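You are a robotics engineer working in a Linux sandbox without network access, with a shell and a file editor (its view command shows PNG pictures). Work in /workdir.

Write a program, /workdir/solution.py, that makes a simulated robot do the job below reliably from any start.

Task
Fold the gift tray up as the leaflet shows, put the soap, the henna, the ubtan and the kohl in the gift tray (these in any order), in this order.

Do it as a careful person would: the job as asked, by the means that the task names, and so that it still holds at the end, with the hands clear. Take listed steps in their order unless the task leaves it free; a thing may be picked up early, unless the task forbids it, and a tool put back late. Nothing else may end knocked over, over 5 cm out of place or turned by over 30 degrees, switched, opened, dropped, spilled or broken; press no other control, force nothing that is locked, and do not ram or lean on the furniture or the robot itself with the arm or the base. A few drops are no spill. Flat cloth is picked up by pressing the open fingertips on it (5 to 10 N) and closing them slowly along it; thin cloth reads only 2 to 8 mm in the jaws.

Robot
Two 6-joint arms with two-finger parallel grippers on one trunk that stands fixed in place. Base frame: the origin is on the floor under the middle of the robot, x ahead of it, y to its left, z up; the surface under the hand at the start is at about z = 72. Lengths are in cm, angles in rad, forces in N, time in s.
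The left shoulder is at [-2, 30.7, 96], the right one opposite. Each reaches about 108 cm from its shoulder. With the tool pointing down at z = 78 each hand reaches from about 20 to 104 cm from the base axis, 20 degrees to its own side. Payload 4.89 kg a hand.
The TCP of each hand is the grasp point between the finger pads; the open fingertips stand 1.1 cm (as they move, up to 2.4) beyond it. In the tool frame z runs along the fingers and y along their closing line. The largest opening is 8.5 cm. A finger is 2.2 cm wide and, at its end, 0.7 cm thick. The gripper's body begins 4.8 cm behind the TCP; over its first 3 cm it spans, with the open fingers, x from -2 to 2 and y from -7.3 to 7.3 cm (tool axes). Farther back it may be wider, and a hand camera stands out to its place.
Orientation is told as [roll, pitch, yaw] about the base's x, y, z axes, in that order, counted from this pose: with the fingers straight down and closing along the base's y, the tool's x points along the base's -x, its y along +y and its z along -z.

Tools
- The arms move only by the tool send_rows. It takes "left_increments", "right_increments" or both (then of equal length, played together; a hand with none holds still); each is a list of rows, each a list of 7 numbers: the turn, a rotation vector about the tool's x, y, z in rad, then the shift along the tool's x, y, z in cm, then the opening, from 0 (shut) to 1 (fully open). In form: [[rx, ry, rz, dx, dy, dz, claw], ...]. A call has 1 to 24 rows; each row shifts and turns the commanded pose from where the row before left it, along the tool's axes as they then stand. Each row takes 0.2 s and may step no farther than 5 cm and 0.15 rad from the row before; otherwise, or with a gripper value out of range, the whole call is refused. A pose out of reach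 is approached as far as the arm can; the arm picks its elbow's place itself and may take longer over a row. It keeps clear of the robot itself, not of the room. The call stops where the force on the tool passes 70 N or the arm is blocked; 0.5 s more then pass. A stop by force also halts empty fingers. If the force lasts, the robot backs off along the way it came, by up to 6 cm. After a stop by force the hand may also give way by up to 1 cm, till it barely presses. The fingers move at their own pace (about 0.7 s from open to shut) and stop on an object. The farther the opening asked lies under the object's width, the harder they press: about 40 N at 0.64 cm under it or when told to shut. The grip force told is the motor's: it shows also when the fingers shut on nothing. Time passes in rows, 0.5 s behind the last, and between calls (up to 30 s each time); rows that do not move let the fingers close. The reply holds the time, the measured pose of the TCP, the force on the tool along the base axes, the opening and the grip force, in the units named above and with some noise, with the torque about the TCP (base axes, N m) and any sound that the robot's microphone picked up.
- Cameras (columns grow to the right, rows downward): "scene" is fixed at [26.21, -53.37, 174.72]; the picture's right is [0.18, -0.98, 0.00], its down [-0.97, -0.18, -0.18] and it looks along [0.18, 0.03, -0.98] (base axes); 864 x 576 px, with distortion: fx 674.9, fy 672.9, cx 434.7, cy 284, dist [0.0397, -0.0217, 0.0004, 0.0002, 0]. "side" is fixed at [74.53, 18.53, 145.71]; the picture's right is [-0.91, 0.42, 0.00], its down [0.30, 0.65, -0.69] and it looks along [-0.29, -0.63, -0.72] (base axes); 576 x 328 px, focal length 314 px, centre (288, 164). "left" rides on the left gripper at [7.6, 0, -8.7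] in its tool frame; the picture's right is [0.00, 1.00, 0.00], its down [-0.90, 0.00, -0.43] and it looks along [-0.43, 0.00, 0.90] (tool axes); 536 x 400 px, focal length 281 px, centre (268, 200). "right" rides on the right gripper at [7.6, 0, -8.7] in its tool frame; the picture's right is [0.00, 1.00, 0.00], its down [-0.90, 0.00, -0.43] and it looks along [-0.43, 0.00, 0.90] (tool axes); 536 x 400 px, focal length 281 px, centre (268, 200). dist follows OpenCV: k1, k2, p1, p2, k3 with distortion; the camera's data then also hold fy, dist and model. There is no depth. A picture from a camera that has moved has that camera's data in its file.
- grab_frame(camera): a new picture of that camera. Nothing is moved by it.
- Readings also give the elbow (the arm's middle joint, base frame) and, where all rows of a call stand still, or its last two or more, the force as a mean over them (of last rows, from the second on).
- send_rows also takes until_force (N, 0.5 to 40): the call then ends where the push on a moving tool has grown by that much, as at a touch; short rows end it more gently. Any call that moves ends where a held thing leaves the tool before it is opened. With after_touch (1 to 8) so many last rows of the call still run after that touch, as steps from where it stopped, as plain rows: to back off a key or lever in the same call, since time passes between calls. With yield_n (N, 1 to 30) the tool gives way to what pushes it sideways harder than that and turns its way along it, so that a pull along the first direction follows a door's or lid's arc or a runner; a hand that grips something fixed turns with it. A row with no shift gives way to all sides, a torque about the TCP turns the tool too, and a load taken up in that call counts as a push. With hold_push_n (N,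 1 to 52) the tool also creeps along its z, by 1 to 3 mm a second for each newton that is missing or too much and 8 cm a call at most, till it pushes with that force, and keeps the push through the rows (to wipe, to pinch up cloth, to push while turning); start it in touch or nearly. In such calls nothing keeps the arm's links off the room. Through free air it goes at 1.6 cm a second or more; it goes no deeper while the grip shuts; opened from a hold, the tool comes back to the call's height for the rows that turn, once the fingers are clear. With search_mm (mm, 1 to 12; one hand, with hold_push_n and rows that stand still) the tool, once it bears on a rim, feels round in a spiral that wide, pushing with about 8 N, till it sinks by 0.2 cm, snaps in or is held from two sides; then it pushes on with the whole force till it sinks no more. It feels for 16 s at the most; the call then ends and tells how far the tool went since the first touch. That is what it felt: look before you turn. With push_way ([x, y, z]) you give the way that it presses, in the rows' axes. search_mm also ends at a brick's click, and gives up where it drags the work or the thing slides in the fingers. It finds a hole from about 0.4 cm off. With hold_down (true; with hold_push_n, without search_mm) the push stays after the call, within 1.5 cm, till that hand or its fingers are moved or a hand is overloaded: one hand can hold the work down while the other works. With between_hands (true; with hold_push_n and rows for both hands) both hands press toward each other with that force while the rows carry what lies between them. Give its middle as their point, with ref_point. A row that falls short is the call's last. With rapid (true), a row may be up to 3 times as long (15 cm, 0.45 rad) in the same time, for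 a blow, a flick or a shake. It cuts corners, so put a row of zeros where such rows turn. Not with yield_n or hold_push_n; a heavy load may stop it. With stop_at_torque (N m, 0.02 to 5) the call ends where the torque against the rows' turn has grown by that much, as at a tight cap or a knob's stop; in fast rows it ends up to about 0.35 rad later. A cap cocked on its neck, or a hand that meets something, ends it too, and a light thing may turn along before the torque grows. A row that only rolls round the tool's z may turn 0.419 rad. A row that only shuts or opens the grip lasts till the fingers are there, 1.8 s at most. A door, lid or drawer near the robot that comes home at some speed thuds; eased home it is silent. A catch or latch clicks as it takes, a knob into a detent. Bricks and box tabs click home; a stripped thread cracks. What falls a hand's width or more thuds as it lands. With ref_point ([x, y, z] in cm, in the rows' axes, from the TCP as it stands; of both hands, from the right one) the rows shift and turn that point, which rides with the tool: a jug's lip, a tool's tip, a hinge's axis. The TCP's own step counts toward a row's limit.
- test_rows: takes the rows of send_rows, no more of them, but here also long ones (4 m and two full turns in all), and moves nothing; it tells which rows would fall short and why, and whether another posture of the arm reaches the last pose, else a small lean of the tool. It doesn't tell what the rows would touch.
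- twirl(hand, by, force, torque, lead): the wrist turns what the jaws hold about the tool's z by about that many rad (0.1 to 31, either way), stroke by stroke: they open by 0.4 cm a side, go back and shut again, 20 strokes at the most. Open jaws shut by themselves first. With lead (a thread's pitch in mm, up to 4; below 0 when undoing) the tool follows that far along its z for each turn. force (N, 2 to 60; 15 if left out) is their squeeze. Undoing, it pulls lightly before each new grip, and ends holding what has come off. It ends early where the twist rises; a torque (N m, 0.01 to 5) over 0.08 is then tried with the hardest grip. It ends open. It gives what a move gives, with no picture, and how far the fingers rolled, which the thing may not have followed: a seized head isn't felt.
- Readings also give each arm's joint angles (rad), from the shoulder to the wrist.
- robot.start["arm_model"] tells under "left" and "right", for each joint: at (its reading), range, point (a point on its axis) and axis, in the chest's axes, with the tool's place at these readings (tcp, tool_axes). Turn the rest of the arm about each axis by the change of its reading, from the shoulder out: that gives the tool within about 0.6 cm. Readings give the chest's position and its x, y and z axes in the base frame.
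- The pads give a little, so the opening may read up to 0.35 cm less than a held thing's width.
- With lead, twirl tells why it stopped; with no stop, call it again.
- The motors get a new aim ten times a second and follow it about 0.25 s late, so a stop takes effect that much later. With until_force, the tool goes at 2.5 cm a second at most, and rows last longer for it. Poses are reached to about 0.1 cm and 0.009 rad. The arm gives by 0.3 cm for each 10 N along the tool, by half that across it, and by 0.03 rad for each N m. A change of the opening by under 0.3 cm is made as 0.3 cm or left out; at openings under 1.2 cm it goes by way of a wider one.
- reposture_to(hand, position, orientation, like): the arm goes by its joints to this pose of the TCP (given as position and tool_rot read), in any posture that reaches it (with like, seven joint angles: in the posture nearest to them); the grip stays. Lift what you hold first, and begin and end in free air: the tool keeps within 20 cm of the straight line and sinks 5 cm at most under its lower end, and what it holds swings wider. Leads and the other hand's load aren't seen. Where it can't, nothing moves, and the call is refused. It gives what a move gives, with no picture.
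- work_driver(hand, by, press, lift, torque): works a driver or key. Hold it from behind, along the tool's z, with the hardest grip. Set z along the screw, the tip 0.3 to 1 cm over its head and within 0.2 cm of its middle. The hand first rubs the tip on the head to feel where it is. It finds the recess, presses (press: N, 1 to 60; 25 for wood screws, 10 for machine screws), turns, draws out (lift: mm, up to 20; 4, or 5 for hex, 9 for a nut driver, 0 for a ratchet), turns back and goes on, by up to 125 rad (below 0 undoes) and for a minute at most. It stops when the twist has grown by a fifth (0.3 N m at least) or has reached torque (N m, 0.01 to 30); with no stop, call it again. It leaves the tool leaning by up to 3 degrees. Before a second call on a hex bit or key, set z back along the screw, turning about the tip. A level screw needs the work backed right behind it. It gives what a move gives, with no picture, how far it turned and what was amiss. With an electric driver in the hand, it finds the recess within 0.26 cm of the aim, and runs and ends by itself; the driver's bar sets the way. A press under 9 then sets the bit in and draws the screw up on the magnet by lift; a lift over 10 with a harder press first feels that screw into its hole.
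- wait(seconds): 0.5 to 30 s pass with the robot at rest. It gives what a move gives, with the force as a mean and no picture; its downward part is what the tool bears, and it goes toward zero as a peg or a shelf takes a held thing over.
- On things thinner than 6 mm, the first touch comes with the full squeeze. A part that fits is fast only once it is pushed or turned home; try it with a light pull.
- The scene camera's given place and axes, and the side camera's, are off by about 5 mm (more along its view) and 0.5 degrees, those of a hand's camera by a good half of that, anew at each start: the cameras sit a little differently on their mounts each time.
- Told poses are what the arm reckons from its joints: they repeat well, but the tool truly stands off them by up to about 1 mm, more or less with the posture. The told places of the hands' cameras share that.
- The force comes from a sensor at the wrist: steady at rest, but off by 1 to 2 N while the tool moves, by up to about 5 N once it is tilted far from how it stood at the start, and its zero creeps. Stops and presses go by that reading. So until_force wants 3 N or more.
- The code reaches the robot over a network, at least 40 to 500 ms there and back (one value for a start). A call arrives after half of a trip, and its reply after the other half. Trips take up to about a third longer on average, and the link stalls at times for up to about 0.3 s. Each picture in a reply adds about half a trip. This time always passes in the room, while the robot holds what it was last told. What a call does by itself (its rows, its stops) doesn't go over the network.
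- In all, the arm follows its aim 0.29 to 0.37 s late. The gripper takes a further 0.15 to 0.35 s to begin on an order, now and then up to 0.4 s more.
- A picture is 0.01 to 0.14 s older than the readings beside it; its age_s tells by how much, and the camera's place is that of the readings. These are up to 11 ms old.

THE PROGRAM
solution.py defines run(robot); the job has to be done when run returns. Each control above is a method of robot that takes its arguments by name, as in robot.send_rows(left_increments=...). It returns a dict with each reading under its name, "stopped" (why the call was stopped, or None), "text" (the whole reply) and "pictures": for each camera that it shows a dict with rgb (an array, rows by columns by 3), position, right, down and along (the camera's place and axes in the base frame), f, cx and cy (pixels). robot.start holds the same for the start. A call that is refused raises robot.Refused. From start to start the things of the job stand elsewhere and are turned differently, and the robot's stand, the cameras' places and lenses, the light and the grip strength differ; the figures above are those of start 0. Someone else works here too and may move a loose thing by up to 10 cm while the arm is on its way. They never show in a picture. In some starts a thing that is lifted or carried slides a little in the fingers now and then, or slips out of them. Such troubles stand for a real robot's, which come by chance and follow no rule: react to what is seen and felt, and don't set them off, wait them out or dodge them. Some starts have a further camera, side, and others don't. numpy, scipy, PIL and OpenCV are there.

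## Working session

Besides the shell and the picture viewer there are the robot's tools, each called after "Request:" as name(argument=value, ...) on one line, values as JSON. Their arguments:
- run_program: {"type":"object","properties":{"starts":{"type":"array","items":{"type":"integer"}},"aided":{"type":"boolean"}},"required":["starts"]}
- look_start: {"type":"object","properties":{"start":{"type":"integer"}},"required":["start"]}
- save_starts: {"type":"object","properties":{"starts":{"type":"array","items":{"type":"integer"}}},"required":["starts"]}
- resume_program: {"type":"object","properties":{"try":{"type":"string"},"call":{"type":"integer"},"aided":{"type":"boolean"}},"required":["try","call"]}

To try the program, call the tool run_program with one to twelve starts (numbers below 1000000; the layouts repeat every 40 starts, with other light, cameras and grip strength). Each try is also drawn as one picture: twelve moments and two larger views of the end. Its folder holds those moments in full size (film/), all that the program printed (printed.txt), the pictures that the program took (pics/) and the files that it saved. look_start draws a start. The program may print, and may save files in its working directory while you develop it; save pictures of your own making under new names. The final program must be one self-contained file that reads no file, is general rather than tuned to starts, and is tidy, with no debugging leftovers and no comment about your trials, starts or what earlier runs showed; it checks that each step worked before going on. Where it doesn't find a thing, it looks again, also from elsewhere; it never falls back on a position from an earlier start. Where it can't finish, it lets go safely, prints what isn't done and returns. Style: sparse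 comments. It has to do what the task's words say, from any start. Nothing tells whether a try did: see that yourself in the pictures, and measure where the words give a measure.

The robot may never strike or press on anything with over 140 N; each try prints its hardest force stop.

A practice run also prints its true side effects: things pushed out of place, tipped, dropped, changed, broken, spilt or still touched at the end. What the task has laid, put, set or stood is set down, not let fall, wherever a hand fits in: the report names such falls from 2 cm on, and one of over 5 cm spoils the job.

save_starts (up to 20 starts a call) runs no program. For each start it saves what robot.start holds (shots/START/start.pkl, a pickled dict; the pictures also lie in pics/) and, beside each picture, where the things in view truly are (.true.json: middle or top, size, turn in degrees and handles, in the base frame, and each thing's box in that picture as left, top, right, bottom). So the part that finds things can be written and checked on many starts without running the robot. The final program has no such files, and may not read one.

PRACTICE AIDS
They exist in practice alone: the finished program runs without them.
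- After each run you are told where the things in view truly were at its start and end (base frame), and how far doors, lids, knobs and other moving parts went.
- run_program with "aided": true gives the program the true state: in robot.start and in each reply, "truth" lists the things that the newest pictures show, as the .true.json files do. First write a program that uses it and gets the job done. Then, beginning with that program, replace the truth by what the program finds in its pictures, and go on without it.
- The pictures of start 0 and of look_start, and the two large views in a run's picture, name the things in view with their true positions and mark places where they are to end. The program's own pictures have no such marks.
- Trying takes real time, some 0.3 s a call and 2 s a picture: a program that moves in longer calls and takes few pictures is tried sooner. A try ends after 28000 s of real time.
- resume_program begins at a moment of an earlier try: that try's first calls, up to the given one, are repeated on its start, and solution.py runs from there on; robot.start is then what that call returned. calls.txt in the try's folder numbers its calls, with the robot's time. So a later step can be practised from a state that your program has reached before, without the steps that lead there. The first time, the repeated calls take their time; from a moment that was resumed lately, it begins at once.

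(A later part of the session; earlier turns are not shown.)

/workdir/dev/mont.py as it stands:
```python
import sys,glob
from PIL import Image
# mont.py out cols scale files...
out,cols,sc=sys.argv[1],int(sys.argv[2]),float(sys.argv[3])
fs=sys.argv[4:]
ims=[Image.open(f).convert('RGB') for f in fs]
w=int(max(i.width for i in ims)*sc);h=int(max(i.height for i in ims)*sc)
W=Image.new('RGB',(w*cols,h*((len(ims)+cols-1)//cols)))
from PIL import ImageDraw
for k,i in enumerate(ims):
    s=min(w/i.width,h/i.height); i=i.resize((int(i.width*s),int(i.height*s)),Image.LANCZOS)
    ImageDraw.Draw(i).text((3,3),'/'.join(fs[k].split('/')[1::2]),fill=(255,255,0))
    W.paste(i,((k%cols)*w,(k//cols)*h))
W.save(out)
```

Request:
run_program(starts=[30,31,32,33,34,35,36,37,38,39])

```text
start 30: the program ran to its end; ended at 812 s after 326 calls; force stops 0; side effects: none; picture: runs/058_start30/film.png
truly, at the start (base frame, cm): gift tray middle [53.9, -41.8, 72.1], turned -94.0 degrees; soap middle [54.6, -0.7, 73.3], turned -38.0 degrees; gift tray inside top [54.3, -41.9, 72.3], turned -94.0 degrees; henna middle [85.8, -60.3, 73.1], turned 43.0 degrees; ubtan middle [39.8, -14.6, 73.5], turned 142.0 degrees; kohl middle [65.1, -67.3, 73.1], turned 25.0 degrees; gift tray right outer wall middle [52.8, -55.8, 72.1], turned to 0.0 degrees (shut 90.0, open 0.0); gift tray right wall top middle [52.6, -59.3, 72.1], turned to 0.0 degrees (shut 90.0, open 0.0); gift tray right front ear middle [43.2, -54.5, 72.1], turned to 0.0 degrees (shut 90.0, open 0.0); gift tray right inner wall middle [52.3, -62.7, 72.1], turned to 0.0 degrees (shut 90.0, open 0.0); gift tray right back ear middle [62.5, -56.0, 72.1], turned to 0.0 degrees (shut 90.0, open 0.0);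 gift tray front wall middle [44.1, -41.1, 72.1], turned to 0.0 degrees (shut 90.0, open 0.0); gift tray back wall middle [63.7, -42.6, 72.1], turned to 0.0 degrees (shut 90.0, open 0.0); gift tray left inner wall middle [55.6, -21.0, 72.1], turned to 0.0 degrees (shut 90.0, open 0.0); gift tray left wall top middle [55.3, -24.4, 72.1], turned to 0.0 degrees (shut 90.0, open 0.0); gift tray left front ear middle [45.3, -27.6, 72.1], turned to 0.0 degrees (shut 90.0, open 0.0)
truly, at the end (base frame, cm): gift tray middle [53.0, -24.7, 72.1], turned -92.0 degrees; soap middle [53.2, -19.7, 73.6], turned 61.0 degrees; gift tray inside top [53.4, -24.7, 72.3], turned -92.0 degrees; henna middle [52.9, -29.5, 73.4], turned 54.0 degrees; ubtan middle [49.2, -25.2, 73.8], turned 141.0 degrees; kohl middle [57.0, -24.5, 73.4], turned 70.0 degrees; gift tray back wall middle [59.7, -24.9, 75.3], turned to 89.3 degrees (shut 90.0, open 0.0); gift tray right wall top middle [52.6, -35.2, 78.4], turned to 93.6 degrees (shut 90.0, open 0.0); gift tray left wall top middle [53.4, -14.1, 78.4], turned to 92.7 degrees (shut 90.0, open 0.0); gift tray front wall middle [46.3, -24.4, 75.3], turned to 89.4 degrees (shut 90.0, open 0.0); gift tray right inner wall middle [52.6, -34.8, 75.3], turned to 85.7 degrees (shut 90.0, open 0.0); gift tray left inner wall middle [53.3, -14.5, 75.3], turned to 86.7 degrees (shut 90.0, open 0.0); gift tray right outer wall middle [52.6, -35.5, 75.3], turned to 89.6 degrees (shut 90.0, open 0.0); gift tray left outer wall middle [53.4, -13.8, 75.3], turned to 89.6 degrees (shut 90.0, open 0.0); gift tray right front ear middle [48.9, -35.0, 75.2], turned to 89.6 degrees (shut 90.0, open 0.0); gift tray left front ear middle [49.7, -14.0, 75.2],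 turned to 89.6 degrees (shut 90.0, open 0.0)
truly, parts that move: gift tray right outer wall turns from 90 (shut) to 0 (open) degrees: 0 at the start, 0 to 90.3 on the way, 89.6 at the end; gift tray right wall top turns from 90 (shut) to 0 (open) degrees: 0 at the start, 0 to 99.2 on the way, 93.6 at the end; gift tray right front ear turns from 90 (shut) to 0 (open) degrees: 0 at the start, -18.2 to 144.3 on the way, 89.6 at the end; gift tray right inner wall turns from 90 (shut) to 0 (open) degrees: 0 at the start, 0 to 108.8 on the way, 85.7 at the end; gift tray right back ear turns from 90 (shut) to 0 (open) degrees: 0 at the start, -14.2 to 138.6 on the way, 89.6 at the end; gift tray front wall turns from 90 (shut) to 0 (open) degrees: 0 at the start, 0 to 142.9 on the way, 89.4 at the end; gift tray back wall turns from 90 (shut) to 0 (open) degrees: 0 at the start, 0 to 141.7 on the way, 89.3 at the end; gift tray left inner wall turns from 90 (shut) to 0 (open) degrees: 0 at the start, 0 to 112.3 on the way, 86.7 at the end
The tray is folded and packed.

start 31: the program ran to its end; ended at 828 s after 324 calls; force stops 0; side effects: none; picture: runs/058_start31/film.png
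truly, at the start (base frame, cm): gift tray middle [46.8, -27.6, 72.1], turned -88.0 degrees; soap middle [33.9, -0.4, 73.3], turned 13.0 degrees; gift tray inside top [47.2, -27.6, 72.3], turned -88.0 degrees; henna middle [74.2, -59.1, 73.1], turned -177.0 degrees; ubtan middle [45.1, 6.6, 73.5], turned 115.0 degrees; kohl middle [56.0, -64.4, 73.1], turned 25.0 degrees; leaflet middle [69.9, -15.1, 85.3], turned -69.0 degrees; gift tray left back ear middle [56.0, -13.8, 72.1], turned to 0.0 degrees (shut 90.0, open 0.0); gift tray left inner wall middle [46.1, -6.7, 72.1], turned to 0.0 degrees (shut 90.0, open 0.0); gift tray left wall top middle [46.2, -10.2, 72.1], turned to 0.0 degrees (shut 90.0, open 0.0); gift tray left outer wall middle [46.3, -13.6, 72.1], turned to 0.0 degrees (shut 90.0, open 0.0); gift tray right inner wall middle [47.5, -48.5, 72.1], turned to 0.0 degrees (shut 90.0, open 0.0); gift tray right wall top middle [47.4, -45.1, 72.1], turned to 0.0 degrees (shut 90.0, open 0.0); gift tray right front ear middle [37.6, -41.5, 72.1], turned to 0.0 degrees (shut 90.0, open 0.0); gift tray back wall middle [56.6, -27.3, 72.1], turned to 0.0 degrees (shut 90.0, open 0.0); gift tray right outer wall middle [47.3, -41.6, 72.1], turned to 0.0 degrees (shut 90.0, open 0.0)
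truly, at the end (base frame, cm): gift tray middle [48.7, -25.3, 72.1], turned -76.0 degrees; soap middle [47.5, -20.3, 73.6], turned 77.0 degrees; gift tray inside top [49.1, -25.2, 72.3], turned -76.0 degrees; henna middle [50.0, -29.9, 73.4], turned -109.0 degrees; ubtan middle [45.3, -26.7, 73.8], turned 87.0 degrees; kohl middle [52.6, -23.9, 73.4], turned 80.0 degrees; gift tray back wall middle [55.2, -23.6, 75.3], turned to 89.4 degrees (shut 90.0, open 0.0); gift tray right wall top middle [51.3, -35.5, 78.4], turned to 93.5 degrees (shut 90.0, open 0.0); gift tray left wall top middle [46.1, -15.1, 78.4], turned to 92.9 degrees (shut 90.0, open 0.0); gift tray front wall middle [42.2, -26.9, 75.3], turned to 89.4 degrees (shut 90.0, open 0.0); gift tray right inner wall middle [51.2, -35.1, 75.3], turned to 85.9 degrees (shut 90.0, open 0.0); gift tray left inner wall middle [46.2, -15.5, 75.3], turned to 86.4 degrees (shut 90.0, open 0.0); gift tray right outer wall middle [51.4, -35.8, 75.3], turned to 89.6 degrees (shut 90.0, open 0.0); gift tray left outer wall middle [46.0, -14.8, 75.3], turned to 89.6 degrees (shut 90.0, open 0.0); gift tray right front ear middle [47.8, -36.4, 75.2], turned to 89.6 degrees (shut 90.0, open 0.0); gift tray left front ear middle [42.5, -16.0, 75.2], turned to 89.6 degrees (shut 90.0, open 0.0)
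truly, parts that move: gift tray left back ear turns from 90 (shut) to 0 (open) degrees: 0 at the start, -11.9 to 138.6 on the way, 89.6 at the end; gift tray left inner wall turns from 90 (shut) to 0 (open) degrees: 0 at the start, 0 to 108.4 on the way, 86.4 at the end; gift tray left wall top turns from 90 (shut) to 0 (open) degrees: 0 at the start, 0 to 99.6 on the way, 92.9 at the end; gift tray left outer wall turns from 90 (shut) to 0 (open) degrees: 0 at the start, 0 to 90.4 on the way, 89.6 at the end; gift tray right inner wall turns from 90 (shut) to 0 (open) degrees: 0 at the start, 0 to 111.4 on the way, 85.9 at the end; gift tray right wall top turns from 90 (shut) to 0 (open) degrees: 0 at the start, 0 to 94.9 on the way, 93.5 at the end; gift tray right front ear turns from 90 (shut) to 0 (open) degrees: 0 at the start, -18.6 to 144.9 on the way, 89.6 at the end; gift tray back wall turns from 90 (shut) to 0 (open) degrees: 0 at the start, 0 to 140.6 on the way, 89.4 at the end
The tray is folded and packed.

start 32: the program ran to its end; ended at 929 s after 343 calls; force stops 0; side effects: none; picture: runs/058_start32/film.png
truly, at the start (base frame, cm): gift tray middle [45.2, -33.5, 72.1], turned -79.0 degrees; soap middle [48.1, 1.1, 73.3], turned 162.0 degrees; gift tray inside top [45.6, -33.4, 72.3], turned -79.0 degrees; henna middle [51.9, -71.9, 73.1], turned 33.0 degrees; ubtan middle [72.9, -3.0, 73.5], turned -61.0 degrees; kohl middle [70.1, -64.4, 73.1], turned 82.0 degrees; gift tray right front ear middle [38.1, -48.5, 72.1], turned to 0.0 degrees (shut 90.0, open 0.0); gift tray right wall top middle [48.4, -50.7, 72.1], turned to 0.0 degrees (shut 90.0, open 0.0); gift tray right inner wall middle [49.0, -54.1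, 72.1], turned to 0.0 degrees (shut 90.0, open 0.0); gift tray right outer wall middle [47.8, -47.3, 72.1], turned to 0.0 degrees (shut 90.0, open 0.0); gift tray right back ear middle [57.2, -45.0, 72.1], turned to 0.0 degrees (shut 90.0, open 0.0); gift tray front wall middle [35.5, -35.3, 72.1], turned to 0.0 degrees (shut 90.0, open 0.0); gift tray left back ear middle [52.3, -18.5, 72.1], turned to 0.0 degrees (shut 90.0, open 0.0); gift tray left inner wall middle [41.4, -13.0, 72.1], turned to 0.0 degrees (shut 90.0, open 0.0); gift tray left wall top middle [42.0, -16.3, 72.1], turned to 0.0 degrees (shut 90.0, open 0.0); gift tray left outer wall middle [42.6, -19.8, 72.1], turned to 0.0 degrees (shut 90.0, open 0.0)
truly, at the end (base frame, cm): gift tray middle [48.4, -19.1, 72.1], turned -75.0 degrees; soap middle [47.3, -14.2, 73.6], turned -102.0 degrees; gift tray inside top [48.8, -19.0, 72.3], turned -75.0 degrees; henna middle [49.7, -23.6, 73.4], turned 71.0 degrees; ubtan middle [44.9, -20.6, 73.8], turned 5.0 degrees; kohl middle [52.0, -17.8, 73.4], turned 113.0 degrees; gift tray back wall middle [54.9, -17.4, 75.3], turned to 89.4 degrees (shut 90.0, open 0.0); gift tray right wall top middle [51.2, -29.3, 78.4], turned to 93.6 degrees (shut 90.0, open 0.0); gift tray left wall top middle [45.7, -9.0, 78.4], turned to 93.1 degrees (shut 90.0, open 0.0); gift tray front wall middle [42.0, -20.9, 75.3], turned to 89.4 degrees (shut 90.0, open 0.0); gift tray right inner wall middle [51.1, -28.9, 75.3], turned to 85.8 degrees (shut 90.0, open 0.0); gift tray left inner wall middle [45.8, -9.3, 75.3], turned to 86.3 degrees (shut 90.0, open 0.0); gift tray right outer wall middle [51.3, -29.6, 75.3], turned to 89.6 degrees (shut 90.0, open 0.0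); gift tray left outer wall middle [45.6, -8.7, 75.3], turned to 89.6 degrees (shut 90.0, open 0.0); gift tray right front ear middle [47.6, -30.2, 75.2], turned to 89.6 degrees (shut 90.0, open 0.0); gift tray left front ear middle [42.1, -9.9, 75.2], turned to 89.6 degrees (shut 90.0, open 0.0)
truly, parts that move: gift tray right front ear turns from 90 (shut) to 0 (open) degrees: 0 at the start, -15.7 to 144.2 on the way, 89.6 at the end; gift tray right wall top turns from 90 (shut) to 0 (open) degrees: 0 at the start, 0 to 94.9 on the way, 93.6 at the end; gift tray right inner wall turns from 90 (shut) to 0 (open) degrees: 0 at the start, 0 to 111.1 on the way, 85.8 at the end; gift tray right outer wall turns from 90 (shut) to 0 (open) degrees: 0 at the start, 0 to 90.1 on the way, 89.6 at the end; gift tray right back ear turns from 90 (shut) to 0 (open) degrees: 0 at the start, -13.8 to 140.9 on the way, 89.6 at the end; gift tray front wall turns from 90 (shut) to 0 (open) degrees: 0 at the start, 0 to 142.1 on the way, 89.4 at the end; gift tray left back ear turns from 90 (shut) to 0 (open) degrees: 0 at the start, -13.8 to 140.5 on the way, 89.6 at the end; gift tray left inner wall turns from 90 (shut) to 0 (open) degrees: 0 at the start, 0 to 108.8 on the way, 86.3 at the end
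The tray is folded and packed.

start 33: the program ran to its end; ended at 754 s after 311 calls; force stops 0; side effects: none; picture: runs/058_start33/film.png
truly, at the start (base frame, cm): gift tray middle [50.0, -26.1, 72.1], turned 103.0 degrees; soap middle [48.0, 3.6, 73.3], turned 34.0 degrees; gift tray inside top [49.6, -26.2, 72.3], turned 103.0 degrees; henna middle [55.0, -70.1, 73.1], turned 129.0 degrees; ubtan middle [36.1, 3.2, 73.5], turned -135.0 degrees; kohl middle [74.0, -60.9, 73.1], turned 177.0 degrees; gift tray right wall top middle [46.0, -9.0, 72.1], turned to 0.0 degrees (shut 90.0, open 0.0); gift tray right inner wall middle [45.3, -5.7, 72.1], turned to 0.0 degrees (shut 90.0, open 0.0); gift tray right outer wall middle [46.8, -12.4, 72.1], turned to 0.0 degrees (shut 90.0, open 0.0); gift tray right front ear middle [56.4, -10.8, 72.1], turned to 0.0 degrees (shut 90.0, open 0.0); gift tray right back ear middle [37.5, -15.1, 72.1], turned to 0.0 degrees (shut 90.0, open 0.0); gift tray left back ear middle [43.6, -41.4, 72.1], turned to 0.0 degrees (shut 90.0, open 0.0); gift tray left inner wall middle [54.7, -46.5, 72.1], turned to 0.0 degrees (shut 90.0, open 0.0); gift tray left wall top middle [53.9, -43.1, 72.1], turned to 0.0 degrees (shut 90.0, open 0.0); gift tray left outer wall middle [53.1, -39.7, 72.1], turned to 0.0 degrees (shut 90.0, open 0.0); gift tray front wall middle [59.5, -23.9, 72.1], turned to 0.0 degrees (shut 90.0, open 0.0)
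truly, at the end (base frame, cm): gift tray middle [49.9, -26.1, 72.1], turned 103.0 degrees; soap middle [48.7, -21.2, 73.6], turned 77.0 degrees; gift tray inside top [49.5, -26.2, 72.3], turned 103.0 degrees; henna middle [51.1, -30.8, 73.4], turned -110.0 degrees; ubtan middle [46.3, -27.6, 73.8], turned -174.0 degrees; kohl middle [53.7, -24.9, 73.4], turned -154.0 degrees; gift tray front wall middle [56.4, -24.6, 75.3], turned to 89.3 degrees (shut 90.0, open 0.0); gift tray right wall top middle [47.5, -15.9, 78.4], turned to 92.9 degrees (shut 90.0, open 0.0); gift tray left wall top middle [52.3, -36.4, 78.4], turned to 93.5 degrees (shut 90.0, open 0.0); gift tray back wall middle [43.4, -27.7, 75.3], turned to 89.3 degrees (shut 90.0, open 0.0); gift tray right inner wall middle [47.6, -16.3, 75.3], turned to 86.4 degrees (shut 90.0, open 0.0); gift tray left inner wall middle [52.2, -36.0, 75.3], turned to 85.8 degrees (shut 90.0, open 0.0); gift tray right outer wall middle [47.4, -15.6, 75.3], turned to 89.6 degrees (shut 90.0, open 0.0); gift tray left outer wall middle [52.4, -36.7, 75.3], turned to 89.6 degrees (shut 90.0, open 0.0); gift tray right back ear middle [43.9, -16.7, 75.2], turned to 89.6 degrees (shut 90.0, open 0.0); gift tray left back ear middle [48.7, -37.2, 75.2], turned to 89.6 degrees (shut 90.0, open 0.0)
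truly, parts that move: gift tray right wall top turns from 90 (shut) to 0 (open) degrees: 0 at the start, 0 to 98.6 on the way, 92.9 at the end; gift tray right inner wall turns from 90 (shut) to 0 (open) degrees: 0 at the start, 0 to 109 on the way, 86.4 at the end; gift tray right outer wall turns from 90 (shut) to 0 (open) degrees: 0 at the start, 0 to 90.4 on the way, 89.6 at the end; gift tray right front ear turns from 90 (shut) to 0 (open) degrees: 0 at the start, -14.1 to 139.1 on the way, 89.6 at the end; gift tray right back ear turns from 90 (shut) to 0 (open) degrees: 0 at the start, -16.8 to 142 on the way, 89.6 at the end; gift tray left back ear turns from 90 (shut) to 0 (open) degrees: 0 at the start, -16.8 to 146.5 on the way, 89.6 at the end; gift tray left inner wall turns from 90 (shut) to 0 (open) degrees: 0 at the start, 0 to 111.2 on the way, 85.8 at the end; gift tray left wall top turns from 90 (shut) to 0 (open) degrees: 0 at the start, 0 to 94.9 on the way, 93.5 at the end
The tray is folded and packed.

start 34: the program ran to its end; ended at 831 s after 289 calls; force stops 0; side effects: none; picture: runs/058_start34/film.png
truly, at the start (base frame, cm): gift tray middle [59.5, -33.8, 72.1], turned 130.0 degrees; soap middle [50.9, 11.1, 73.3], turned -60.0 degrees; gift tray inside top [59.2, -34.1, 72.3], turned 130.0 degrees; henna middle [71.6, -71.5, 73.1], turned -57.0 degrees; ubtan middle [81.3, -1.5, 73.5], turned -176.0 degrees; kohl middle [61.6, -64.5, 73.1], turned -154.0 degrees; gift tray back wall middle [51.9, -40.1, 72.1], turned to 0.0 degrees (shut 90.0, open 0.0); gift tray left back ear middle [60.6, -50.4, 72.1], turned to 0.0 degrees (shut 90.0, open 0.0); gift tray right back ear middle [43.5,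 -29.6, 72.1], turned to 0.0 degrees (shut 90.0, open 0.0); gift tray right front ear middle [58.4, -17.3, 72.1], turned to 0.0 degrees (shut 90.0, open 0.0); gift tray right inner wall middle [46.2, -17.7, 72.1], turned to 0.0 degrees (shut 90.0, open 0.0); gift tray right wall top middle [48.4, -20.3, 72.1], turned to 0.0 degrees (shut 90.0, open 0.0); gift tray left outer wall middle [68.4, -44.6, 72.1], turned to 0.0 degrees (shut 90.0, open 0.0); gift tray right outer wall middle [50.6, -23.0, 72.1], turned to 0.0 degrees (shut 90.0, open 0.0); gift tray left wall top middle [70.6, -47.3, 72.1], turned to 0.0 degrees (shut 90.0, open 0.0); gift tray left inner wall middle [72.8, -49.9, 72.1], turned to 0.0 degrees (shut 90.0, open 0.0)
truly, at the end (base frame, cm): gift tray middle [57.2, -19.7, 72.1], turned 131.0 degrees; soap middle [54.0, -15.8, 73.6], turned 104.0 degrees; gift tray inside top [56.9, -20.0, 72.3], turned 131.0 degrees; henna middle [60.6, -23.3, 73.4], turned 97.0 degrees; ubtan middle [54.8, -22.5, 73.8], turned -174.0 degrees; kohl middle [60.3, -16.7, 73.4], turned -65.0 degrees; gift tray front wall middle [62.3, -15.3, 75.3], turned to 89.4 degrees (shut 90.0, open 0.0); gift tray left wall top middle [64.1, -27.7, 78.4], turned to 94.5 degrees (shut 90.0, open 0.0); gift tray right wall top middle [50.3, -11.8, 78.4], turned to 92.8 degrees (shut 90.0, open 0.0); gift tray back wall middle [52.2, -24.1, 75.3], turned to 89.4 degrees (shut 90.0, open 0.0); gift tray left inner wall middle [63.9, -27.4, 75.3], turned to 84.8 degrees (shut 90.0, open 0.0); gift tray right inner wall middle [50.6, -12.1, 75.3], turned to 86.6 degrees (shut 90.0, open 0.0); gift tray left outer wall middle [64.4, -27.9, 75.3], turned to 89.6 degrees (shut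 90.0, open 0.0); gift tray right outer wall middle [50.1, -11.5, 75.3], turned to 89.6 degrees (shut 90.0, open 0.0); gift tray left back ear middle [61.4, -30.1, 75.2], turned to 89.6 degrees (shut 90.0, open 0.0); gift tray right back ear middle [47.6, -14.2, 75.2], turned to 89.6 degrees (shut 90.0, open 0.0)
truly, parts that move: gift tray back wall turns from 90 (shut) to 0 (open) degrees: 0 at the start, 0 to 142.6 on the way, 89.4 at the end; gift tray left back ear turns from 90 (shut) to 0 (open) degrees: 0 at the start, -17.4 to 144.2 on the way, 89.6 at the end; gift tray right back ear turns from 90 (shut) to 0 (open) degrees: 0 at the start, -17.4 to 141.9 on the way, 89.6 at the end; gift tray right front ear turns from 90 (shut) to 0 (open) degrees: 0 at the start, -13.2 to 141 on the way, 89.6 at the end; gift tray right inner wall turns from 90 (shut) to 0 (open) degrees: 0 at the start, 0 to 111 on the way, 86.6 at the end; gift tray right wall top turns from 90 (shut) to 0 (open) degrees: 0 at the start, 0 to 94 on the way, 92.8 at the end; gift tray left outer wall turns from 90 (shut) to 0 (open) degrees: 0 at the start, 0 to 90.2 on the way, 89.6 at the end; gift tray right outer wall turns from 90 (shut) to 0 (open) degrees: 0 at the start, 0 to 90.8 on the way, 89.6 at the end
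The tray is folded and packed.

start 35: the program ran to its end; ended at 887 s after 327 calls; force stops 1, the hardest at 70 N; side effects: none; picture: runs/058_start35/film.png
truly, at the start (base frame, cm): gift tray middle [51.7, -29.4, 72.1], turned 124.0 degrees; soap middle [75.7, -10.6, 73.3], turned 168.0 degrees; gift tray inside top [51.3, -29.6, 72.3], turned 124.0 degrees; henna middle [50.5, -65.5, 73.1], turned 101.0 degrees; ubtan middle [78.6, 2.6, 73.5], turned 61.0 degrees; kohl middle [46.5, -75.1, 73.1], turned 109.0 degrees; gift tray left back ear middle [51.2, -46.0, 72.1], turned to 0.0 degrees (shut 90.0, open 0.0); gift tray left inner wall middle [63.3, -46.7, 72.1], turned to 0.0 degrees (shut 90.0, open 0.0); gift tray left wall top middle [61.4, -43.9, 72.1], turned to 0.0 degrees (shut 90.0, open 0.0); gift tray right front ear middle [52.2, -12.8, 72.1], turned to 0.0 degrees (shut 90.0, open 0.0); gift tray left outer wall middle [59.5, -41.0, 72.1], turned to 0.0 degrees (shut 90.0, open 0.0); gift tray right inner wall middle [40.0, -12.0, 72.1], turned to 0.0 degrees (shut 90.0, open 0.0); gift tray right wall top middle [41.9, -14.8, 72.1], turned to 0.0 degrees (shut 90.0, open 0.0); gift tray right outer wall middle [43.9, -17.7, 72.1], turned to 0.0 degrees (shut 90.0, open 0.0); gift tray back wall middle [43.5, -34.8, 72.1], turned to 0.0 degrees (shut 90.0, open 0.0); gift tray right back ear middle [36.1, -23.6, 72.1], turned to 0.0 degrees (shut 90.0, open 0.0)
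truly, at the end (base frame, cm): gift tray middle [49.4, -26.3, 72.1], turned 123.0 degrees; soap middle [46.6, -22.0, 73.6], turned -84.0 degrees; gift tray inside top [49.1, -26.5, 72.3], turned 123.0 degrees; henna middle [52.1, -30.3, 73.4], turned -91.0 degrees; ubtan middle [46.4, -28.7, 73.8], turned 102.0 degrees; kohl middle [52.6, -23.8, 73.4], turned -172.0 degrees; gift tray front wall middle [55.0, -22.6, 75.3], turned to 89.4 degrees (shut 90.0, open 0.0); gift tray right wall top middle [43.7, -17.5, 78.4], turned to 93.4 degrees (shut 90.0, open 0.0); gift tray left wall top middle [55.1, -35.1, 78.4], turned to 93.5 degrees (shut 90.0, open 0.0); gift tray back wall middle [43.8, -29.9, 75.3], turned to 89.4 degrees (shut 90.0, open 0.0); gift tray right inner wall middle [43.9, -17.8, 75.3], turned to 86.0 degrees (shut 90.0, open 0.0); gift tray left inner wall middle [54.9, -34.8, 75.3], turned to 85.8 degrees (shut 90.0, open 0.0); gift tray right outer wall middle [43.5, -17.2, 75.3], turned to 89.6 degrees (shut 90.0, open 0.0); gift tray left outer wall middle [55.3, -35.4, 75.3], turned to 89.6 degrees (shut 90.0, open 0.0); gift tray right back ear middle [40.6, -19.5, 75.2], turned to 89.6 degrees (shut 90.0, open 0.0); gift tray left back ear middle [52.0, -37.1, 75.2], turned to 89.6 degrees (shut 90.0, open 0.0)
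truly, parts that move: gift tray left back ear turns from 90 (shut) to 0 (open) degrees: 0 at the start, -13.1 to 143.4 on the way, 89.6 at the end; gift tray left inner wall turns from 90 (shut) to 0 (open) degrees: 0 at the start, 0 to 111.5 on the way, 85.8 at the end; gift tray left wall top turns from 90 (shut) to 0 (open) degrees: 0 at the start, 0 to 95 on the way, 93.5 at the end; gift tray right front ear turns from 90 (shut) to 0 (open) degrees: 0 at the start, -14.2 to 141.4 on the way, 89.6 at the end; gift tray left outer wall turns from 90 (shut) to 0 (open) degrees: 0 at the start, 0 to 91.2 on the way, 89.6 at the end; gift tray right inner wall turns from 90 (shut) to 0 (open) degrees: 0 at the start, 0 to 108 on the way, 86 at the end; gift tray right wall top turns from 90 (shut) to 0 (open) degrees: 0 at the start, 0 to 95.9 on the way, 93.4 at the end; gift tray right outer wall turns from 90 (shut) to 0 (open) degrees: 0 at the start, 0 to 90.4 on the way, 89.6 at the end
The tray is folded and packed.

start 36: the program ran to its end; ended at 819 s after 316 calls; force stops 0; side effects: none; picture: runs/058_start36/film.png
truly, at the start (base frame, cm): gift tray middle [52.1, -47.8, 72.1], turned -68.0 degrees; soap middle [54.4, -10.2, 73.3], turned 99.0 degrees; gift tray inside top [52.5, -47.7, 72.3], turned -68.0 degrees; henna middle [65.3, -78.6, 73.1], turned 30.0 degrees; ubtan middle [73.9, -18.5, 73.5], turned 172.0 degrees; kohl middle [45.3, -71.9, 73.1], turned -14.0 degrees; gift tray front wall middle [43.0, -51.5, 72.1], turned to 0.0 degrees (shut 90.0, open 0.0); gift tray left front ear middle [38.1, -38.9, 72.1], turned to 0.0 degrees (shut 90.0, open 0.0); gift tray right front ear middle [48.1, -63.9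, 72.1], turned to 0.0 degrees (shut 90.0, open 0.0); gift tray left outer wall middle [46.9, -34.8, 72.1], turned to 0.0 degrees (shut 90.0, open 0.0); gift tray right outer wall middle [57.3, -60.8, 72.1], turned to 0.0 degrees (shut 90.0, open 0.0); gift tray left wall top middle [45.6, -31.6, 72.1], turned to 0.0 degrees (shut 90.0, open 0.0); gift tray right wall top middle [58.6, -64.1, 72.1], turned to 0.0 degrees (shut 90.0, open 0.0); gift tray back wall middle [61.2, -44.2, 72.1], turned to 0.0 degrees (shut 90.0, open 0.0); gift tray left inner wall middle [44.4, -28.4, 72.1], turned to 0.0 degrees (shut 90.0, open 0.0); gift tray right inner wall middle [59.9, -67.3, 72.1], turned to 0.0 degrees (shut 90.0, open 0.0)
truly, at the end (base frame, cm): gift tray middle [49.9, -22.1, 72.1], turned -69.0 degrees; soap middle [48.2, -17.1, 73.6], turned -96.0 degrees; gift tray inside top [50.3, -21.9, 72.3], turned -69.0 degrees; henna middle [51.8, -26.5, 73.4], turned 78.0 degrees; ubtan middle [46.7, -23.9, 73.8], turned -141.0 degrees; kohl middle [53.6, -20.3, 73.4], turned 71.0 degrees; gift tray back wall middle [56.2, -19.7, 75.3], turned to 89.4 degrees (shut 90.0, open 0.0); gift tray left wall top middle [46.1, -12.3, 78.5], turned to 90.3 degrees (shut 90.0, open 0.0); gift tray right wall top middle [53.7, -31.9, 78.4], turned to 93.7 degrees (shut 90.0, open 0.0); gift tray front wall middle [43.7, -24.5, 75.3], turned to 89.4 degrees (shut 90.0, open 0.0); gift tray left inner wall middle [46.3, -12.6, 75.3], turned to 89.1 degrees (shut 90.0, open 0.0); gift tray right inner wall middle [53.6, -31.5, 75.3], turned to 85.7 degrees (shut 90.0, open 0.0); gift tray left outer wall middle [46.0, -11.9, 75.3], turned to 89.6 degrees (shut 90.0, open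 0.0); gift tray right outer wall middle [53.9, -32.2, 75.3], turned to 89.6 degrees (shut 90.0, open 0.0); gift tray left front ear middle [42.7, -13.6, 75.2], turned to 89.6 degrees (shut 90.0, open 0.0); gift tray right front ear middle [50.3, -33.2, 75.2], turned to 89.6 degrees (shut 90.0, open 0.0)
truly, parts that move: gift tray front wall turns from 90 (shut) to 0 (open) degrees: 0 at the start, 0 to 142.9 on the way, 89.4 at the end; gift tray left front ear turns from 90 (shut) to 0 (open) degrees: 0 at the start, -18.2 to 144.5 on the way, 89.6 at the end; gift tray right front ear turns from 90 (shut) to 0 (open) degrees: 0 at the start, -18.2 to 144.9 on the way, 89.6 at the end; gift tray left outer wall turns from 90 (shut) to 0 (open) degrees: 0 at the start, 0 to 90.6 on the way, 89.6 at the end; gift tray right outer wall turns from 90 (shut) to 0 (open) degrees: 0 at the start, 0 to 90 on the way, 89.6 at the end; gift tray left wall top turns from 90 (shut) to 0 (open) degrees: 0 at the start, 0 to 94 on the way, 90.3 at the end; gift tray right wall top turns from 90 (shut) to 0 (open) degrees: 0 at the start, 0 to 98.2 on the way, 93.7 at the end; gift tray back wall turns from 90 (shut) to 0 (open) degrees: 0 at the start, 0 to 141.5 on the way, 89.4 at the end
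The tray is folded and packed.

start 37: the program ran to its end; ended at 931 s after 360 calls; force stops 0; side effects: none; picture: runs/058_start37/film.png
truly, at the start (base frame, cm): gift tray middle [46.0, -51.5, 72.1], turned -109.0 degrees; soap middle [58.9, -14.2, 73.3], turned 85.0 degrees; gift tray inside top [46.4, -51.7, 72.3], turned -109.0 degrees; henna middle [41.6, -82.6, 73.1], turned -163.0 degrees; ubtan middle [58.2, -26.5, 73.5], turned 116.0 degrees; kohl middle [54.9, -79.0, 73.1], turned 113.0 degrees; gift tray right inner wall middle [39.3, -71.4, 72.1], turned to 0.0 degrees (shut 90.0, open 0.0); gift tray right wall top middle [40.4, -68.1, 72.1], turned to 0.0 degrees (shut 90.0, open 0.0); gift tray right front ear middle [32.5, -61.2, 72.1], turned to 0.0 degrees (shut 90.0, open 0.0); gift tray right outer wall middle [41.5, -64.8, 72.1], turned to 0.0 degrees (shut 90.0, open 0.0); gift tray right back ear middle [50.9, -67.4, 72.1], turned to 0.0 degrees (shut 90.0, open 0.0); gift tray left inner wall middle [52.8, -31.7, 72.1], turned to 0.0 degrees (shut 90.0, open 0.0); gift tray left wall top middle [51.7, -35.0, 72.1], turned to 0.0 degrees (shut 90.0, open 0.0); gift tray left front ear middle [41.2, -35.7, 72.1], turned to 0.0 degrees (shut 90.0, open 0.0); gift tray front wall middle [36.7, -48.4, 72.1], turned to 0.0 degrees (shut 90.0, open 0.0); gift tray left outer wall middle [50.5, -38.3, 72.1], turned to 0.0 degrees (shut 90.0, open 0.0)
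truly, at the end (base frame, cm): gift tray middle [53.9, -17.7, 72.1], turned -110.0 degrees; soap middle [55.6, -12.9, 73.6], turned -137.0 degrees; gift tray inside top [54.3, -17.8, 72.3], turned -110.0 degrees; henna middle [52.4, -22.3, 73.4], turned -143.0 degrees; ubtan middle [50.3, -16.7, 73.8], turned 119.0 degrees; kohl middle [57.7, -18.7, 73.4], turned 155.0 degrees; gift tray back wall middle [60.2, -19.9, 75.3], turned to 89.4 degrees (shut 90.0, open 0.0); gift tray left wall top middle [57.5, -7.8, 78.4], turned to 93.3 degrees (shut 90.0, open 0.0); gift tray right wall top middle [50.4, -27.6, 78.4], turned to 93.3 degrees (shut 90.0, open 0.0); gift tray front wall middle [47.6, -15.4, 75.3], turned to 89.4 degrees (shut 90.0, open 0.0); gift tray left inner wall middle [57.3, -8.1, 75.3], turned to 86.0 degrees (shut 90.0, open 0.0); gift tray right inner wall middle [50.5, -27.2, 75.3], turned to 86.0 degrees (shut 90.0, open 0.0); gift tray left outer wall middle [57.6, -7.4, 75.3], turned to 89.6 degrees (shut 90.0, open 0.0); gift tray right outer wall middle [50.2, -27.9, 75.3], turned to 89.6 degrees (shut 90.0, open 0.0); gift tray left front ear middle [54.0, -6.5, 75.2], turned to 89.6 degrees (shut 90.0, open 0.0); gift tray right front ear middle [46.9, -26.3, 75.2], turned to 89.6 degrees (shut 90.0, open 0.0)
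truly, parts that move: gift tray right inner wall turns from 90 (shut) to 0 (open) degrees: 0 at the start, 0 to 109.8 on the way, 86 at the end; gift tray right wall top turns from 90 (shut) to 0 (open) degrees: 0 at the start, 0 to 94.4 on the way, 93.3 at the end; gift tray right front ear turns from 90 (shut) to 0 (open) degrees: 0 at the start, -14.5 to 144.2 on the way, 89.6 at the end; gift tray right outer wall turns from 90 (shut) to 0 (open) degrees: 0 at the start, 0 to 90.3 on the way, 89.6 at the end; gift tray right back ear turns from 90 (shut) to 0 (open) degrees: 0 at the start, -14.2 to 140.1 on the way, 89.6 at the end; gift tray left inner wall turns from 90 (shut) to 0 (open) degrees: 0 at the start, 0 to 109.3 on the way, 86 at the end; gift tray left wall top turns from 90 (shut) to 0 (open) degrees: 0 at the start, 0 to 98.7 on the way, 93.3 at the end; gift tray left front ear turns from 90 (shut) to 0 (open) degrees: 0 at the start, -14.5 to 142.8 on the way, 89.6 at the end
The tray is folded and packed.

start 38: the program ran to its end; ended at 890 s after 334 calls; force stops 0; side effects: none; picture: runs/058_start38/film.png
truly, at the start (base frame, cm): gift tray middle [49.3, -50.7, 72.1], turned -85.0 degrees; soap middle [40.7, -9.6, 73.3], turned -6.0 degrees; gift tray inside top [49.7, -50.7, 72.3], turned -85.0 degrees; henna middle [58.7, -91.1, 73.1], turned -165.0 degrees; ubtan middle [62.2, -15.1, 73.5], turned 41.0 degrees; kohl middle [45.3, -82.3, 73.1], turned -152.0 degrees; gift tray front wall middle [39.5, -51.5, 72.1], turned to 0.0 degrees (shut 90.0, open 0.0); gift tray left front ear middle [38.6, -38.1, 72.1], turned to 0.0 degrees (shut 90.0, open 0.0); gift tray left outer wall middle [48.2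, -36.8, 72.1], turned to 0.0 degrees (shut 90.0, open 0.0); gift tray left inner wall middle [47.7, -29.9, 72.1], turned to 0.0 degrees (shut 90.0, open 0.0); gift tray left wall top middle [47.9, -33.3, 72.1], turned to 0.0 degrees (shut 90.0, open 0.0); gift tray right front ear middle [40.7, -64.9, 72.1], turned to 0.0 degrees (shut 90.0, open 0.0); gift tray right outer wall middle [50.4, -64.7, 72.1], turned to 0.0 degrees (shut 90.0, open 0.0); gift tray back wall middle [59.1, -50.0, 72.1], turned to 0.0 degrees (shut 90.0, open 0.0); gift tray left back ear middle [57.9, -36.5, 72.1], turned to 0.0 degrees (shut 90.0, open 0.0); gift tray right wall top middle [50.7, -68.2, 72.1], turned to 0.0 degrees (shut 90.0, open 0.0)
truly, at the end (base frame, cm): gift tray middle [48.7, -27.7, 72.1], turned -81.0 degrees; soap middle [47.9, -22.6, 73.6], turned 72.0 degrees; gift tray inside top [49.1, -27.6, 72.3], turned -81.0 degrees; henna middle [49.5, -32.5, 73.4], turned -115.0 degrees; ubtan middle [45.0, -28.6, 73.8], turned 89.0 degrees; kohl middle [52.6, -26.7, 73.4], turned -77.0 degrees; gift tray back wall middle [55.3, -26.6, 75.3], turned to 89.4 degrees (shut 90.0, open 0.0); gift tray left wall top middle [47.0, -17.3, 78.4], turned to 92.9 degrees (shut 90.0, open 0.0); gift tray right wall top middle [50.3, -38.1, 78.4], turned to 93.6 degrees (shut 90.0, open 0.0); gift tray front wall middle [42.1, -28.7, 75.3], turned to 89.4 degrees (shut 90.0, open 0.0); gift tray left inner wall middle [47.1, -17.7, 75.3], turned to 86.4 degrees (shut 90.0, open 0.0); gift tray right inner wall middle [50.2, -37.7, 75.3], turned to 85.7 degrees (shut 90.0, open 0.0); gift tray left outer wall middle [47.0, -17.0, 75.3], turned to 89.6 degrees (shut 90.0, open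 0.0); gift tray right outer wall middle [50.4, -38.4, 75.3], turned to 89.6 degrees (shut 90.0, open 0.0); gift tray left front ear middle [43.4, -17.9, 75.2], turned to 89.6 degrees (shut 90.0, open 0.0); gift tray right front ear middle [46.7, -38.6, 75.2], turned to 89.6 degrees (shut 90.0, open 0.0)
truly, parts that move: gift tray front wall turns from 90 (shut) to 0 (open) degrees: 0 at the start, 0 to 143.1 on the way, 89.4 at the end; gift tray left front ear turns from 90 (shut) to 0 (open) degrees: 0 at the start, -18.6 to 143.9 on the way, 89.6 at the end; gift tray left outer wall turns from 90 (shut) to 0 (open) degrees: 0 at the start, 0 to 90.4 on the way, 89.6 at the end; gift tray left inner wall turns from 90 (shut) to 0 (open) degrees: 0 at the start, 0 to 110.4 on the way, 86.4 at the end; gift tray left wall top turns from 90 (shut) to 0 (open) degrees: 0 at the start, 0 to 94 on the way, 92.9 at the end; gift tray right front ear turns from 90 (shut) to 0 (open) degrees: 0 at the start, -18.6 to 143.8 on the way, 89.6 at the end; gift tray right outer wall turns from 90 (shut) to 0 (open) degrees: 0 at the start, 0 to 90.3 on the way, 89.6 at the end; gift tray back wall turns from 90 (shut) to 0 (open) degrees: 0 at the start, 0 to 142.3 on the way, 89.4 at the end
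The tray is folded and packed.

start 39: the program ran to its end; ended at 951 s after 343 calls; force stops 0; side effects: none; picture: runs/058_start39/film.png
truly, at the start (base frame, cm): gift tray middle [41.8, -32.9, 72.1], turned -91.0 degrees; soap middle [39.6, -1.0, 73.3], turned -37.0 degrees; gift tray inside top [42.2, -32.9, 72.3], turned -91.0 degrees; henna middle [51.2, -72.8, 73.1], turned -104.0 degrees; ubtan middle [56.4, 5.7, 73.5], turned 162.0 degrees; kohl middle [39.8, -64.9, 73.1], turned -135.0 degrees; gift tray left inner wall middle [42.3, -12.0, 72.1], turned to 0.0 degrees (shut 90.0, open 0.0); gift tray left wall top middle [42.2, -15.4, 72.1], turned to 0.0 degrees (shut 90.0, open 0.0); gift tray left outer wall middle [42.1, -18.9, 72.1], turned to 0.0 degrees (shut 90.0, open 0.0); gift tray left back ear middle [51.8, -19.6, 72.1], turned to 0.0 degrees (shut 90.0, open 0.0); gift tray left front ear middle [32.4, -19.2, 72.1], turned to 0.0 degrees (shut 90.0, open 0.0); gift tray right inner wall middle [41.4, -53.8, 72.1], turned to 0.0 degrees (shut 90.0, open 0.0); gift tray back wall middle [51.6, -33.1, 72.1], turned to 0.0 degrees (shut 90.0, open 0.0); gift tray right wall top middle [41.5, -50.4, 72.1], turned to 0.0 degrees (shut 90.0, open 0.0); gift tray front wall middle [32.0, -32.7, 72.1], turned to 0.0 degrees (shut 90.0, open 0.0); gift tray right front ear middle [31.9, -46.2, 72.1], turned to 0.0 degrees (shut 90.0, open 0.0)
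truly, at the end (base frame, cm): gift tray middle [49.7, -24.7, 72.1], turned -95.0 degrees; soap middle [50.3, -19.7, 73.6], turned 59.0 degrees; gift tray inside top [50.1, -24.8, 72.3], turned -95.0 degrees; henna middle [49.6, -29.6, 73.4], turned 52.0 degrees; ubtan middle [46.0, -24.9, 73.8], turned 170.0 degrees; kohl middle [53.8, -24.9, 73.4], turned -101.0 degrees; gift tray back wall middle [56.4, -25.2, 75.3], turned to 89.4 degrees (shut 90.0, open 0.0); gift tray left wall top middle [50.6, -14.2, 78.4], turned to 92.8 degrees (shut 90.0, open 0.0); gift tray right wall top middle [48.9, -35.2, 78.4], turned to 93.5 degrees (shut 90.0, open 0.0); gift tray front wall middle [43.1, -24.2, 75.3], turned to 89.4 degrees (shut 90.0, open 0.0); gift tray left inner wall middle [50.5, -14.6, 75.3], turned to 86.5 degrees (shut 90.0, open 0.0); gift tray right inner wall middle [48.9, -34.8, 75.3], turned to 85.8 degrees (shut 90.0, open 0.0); gift tray left outer wall middle [50.6, -13.9, 75.3], turned to 89.6 degrees (shut 90.0, open 0.0); gift tray right outer wall middle [48.9, -35.5, 75.3], turned to 89.6 degrees (shut 90.0, open 0.0); gift tray left front ear middle [46.9, -14.0, 75.2], turned to 89.6 degrees (shut 90.0, open 0.0); gift tray right front ear middle [45.2, -34.9, 75.2], turned to 89.6 degrees (shut 90.0, open 0.0)
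truly, parts that move: gift tray left inner wall turns from 90 (shut) to 0 (open) degrees: 0 at the start, 0 to 106.2 on the way, 86.5 at the end; gift tray left wall top turns from 90 (shut) to 0 (open) degrees: 0 at the start, 0 to 99.6 on the way, 92.8 at the end; gift tray left outer wall turns from 90 (shut) to 0 (open) degrees: 0 at the start, 0 to 90.4 on the way, 89.6 at the end; gift tray left back ear turns from 90 (shut) to 0 (open) degrees: 0 at the start, -13.6 to 138.3 on the way, 89.6 at the end; gift tray left front ear turns from 90 (shut) to 0 (open) degrees: 0 at the start, -18.8 to 144 on the way, 89.6 at the end; gift tray right inner wall turns from 90 (shut) to 0 (open) degrees: 0 at the start, 0 to 109.6 on the way, 85.8 at the end; gift tray back wall turns from 90 (shut) to 0 (open) degrees: 0 at the start, 0 to 141.4 on the way, 89.4 at the end; gift tray right wall top turns from 90 (shut) to 0 (open) degrees: 0 at the start, 0 to 94.9 on the way, 93.5 at the end
The tray is folded and packed.
```

```bash
cd /workdir && head -5 runs/058_start35/calls.txt | cut -c1-250; for s in 30 31 32 33 34 35 36 37 38 39; do echo "== $s: $(cat runs/058_start$s/printed.txt | tr '\n' ' ')"; grep -iE "left the tool|70|blocked|thud|click|refus" runs/058_start$s/calls.txt | grep -iE "left the tool|passe|force on|blocked|thud|click|refus" | cut -c1-230; done; ls runs/058_start35 runs/058_start35/film
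```

```text
1 0.2 s grab_frame
2 0.8 s grab_frame
3 1.3 s grab_frame
4 2.1 s grab_frame
5 7.8 s send_rows
== 30: The tray is folded and packed. 
== 31: The tray is folded and packed. 
== 32: The tray is folded and packed. 
== 33: The tray is folded and packed. 
== 34: The tray is folded and packed. 
== 35: The tray is folded and packed. 
== 36: The tray is folded and packed. 
== 37: The tray is folded and packed. 
== 38: The tray is folded and packed. 
== 39: The tray is folded and packed. 
runs/058_start35:
calls.txt
film
film.png
pics
printed.txt
solution.py

runs/058_start35/film:
00_0s.png
01_34s.png
02_61s.png
03_104s.png
04_159s.png
05_232s.png
06_279s.png
07_400s.png
08_557s.png
09_718s.png
10_802s.png
11_887s.png
```

View /workdir/runs/058_start35/film.png

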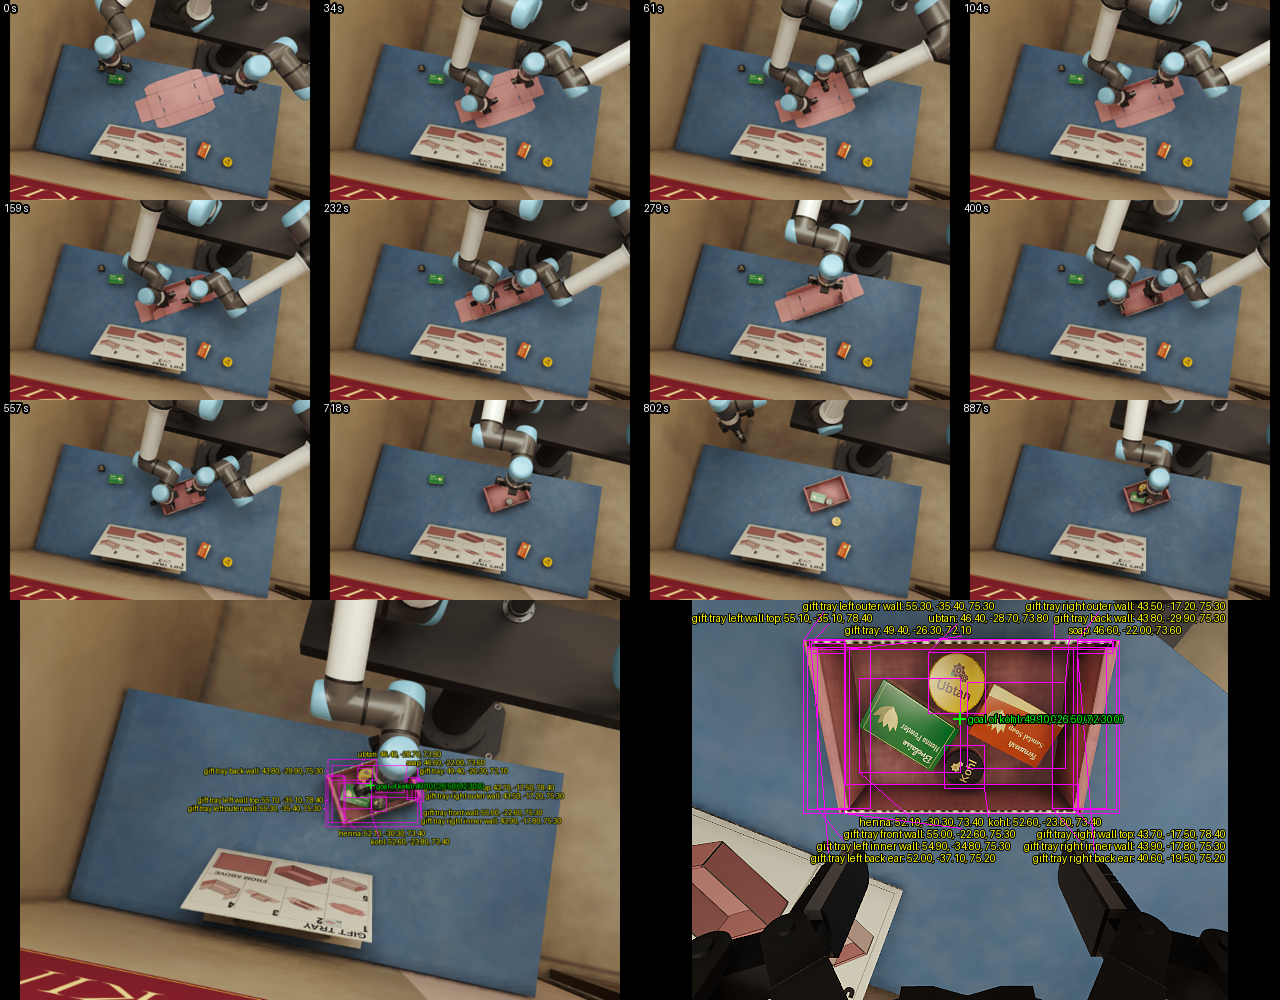

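```bash
cd /workdir && for s in 30 31 32 33 34 35 36 37 38 39; do echo "== $s"; awk 'NF>4' runs/058_start$s/calls.txt | cut -c1-150; done
```

```text
== 30
== 31
== 32
== 33
== 34
== 35
== 36
== 37
== 38
== 39
```

```bash
cd /workdir && python dev/mont.py /tmp/ends.png 4 0.7 $(for s in 30 31 32 33 34 35 36 37 38 39; do ls runs/058_start$s/pics/*.png | sort -V | tail -1; done)
```

```text
(no output)
```

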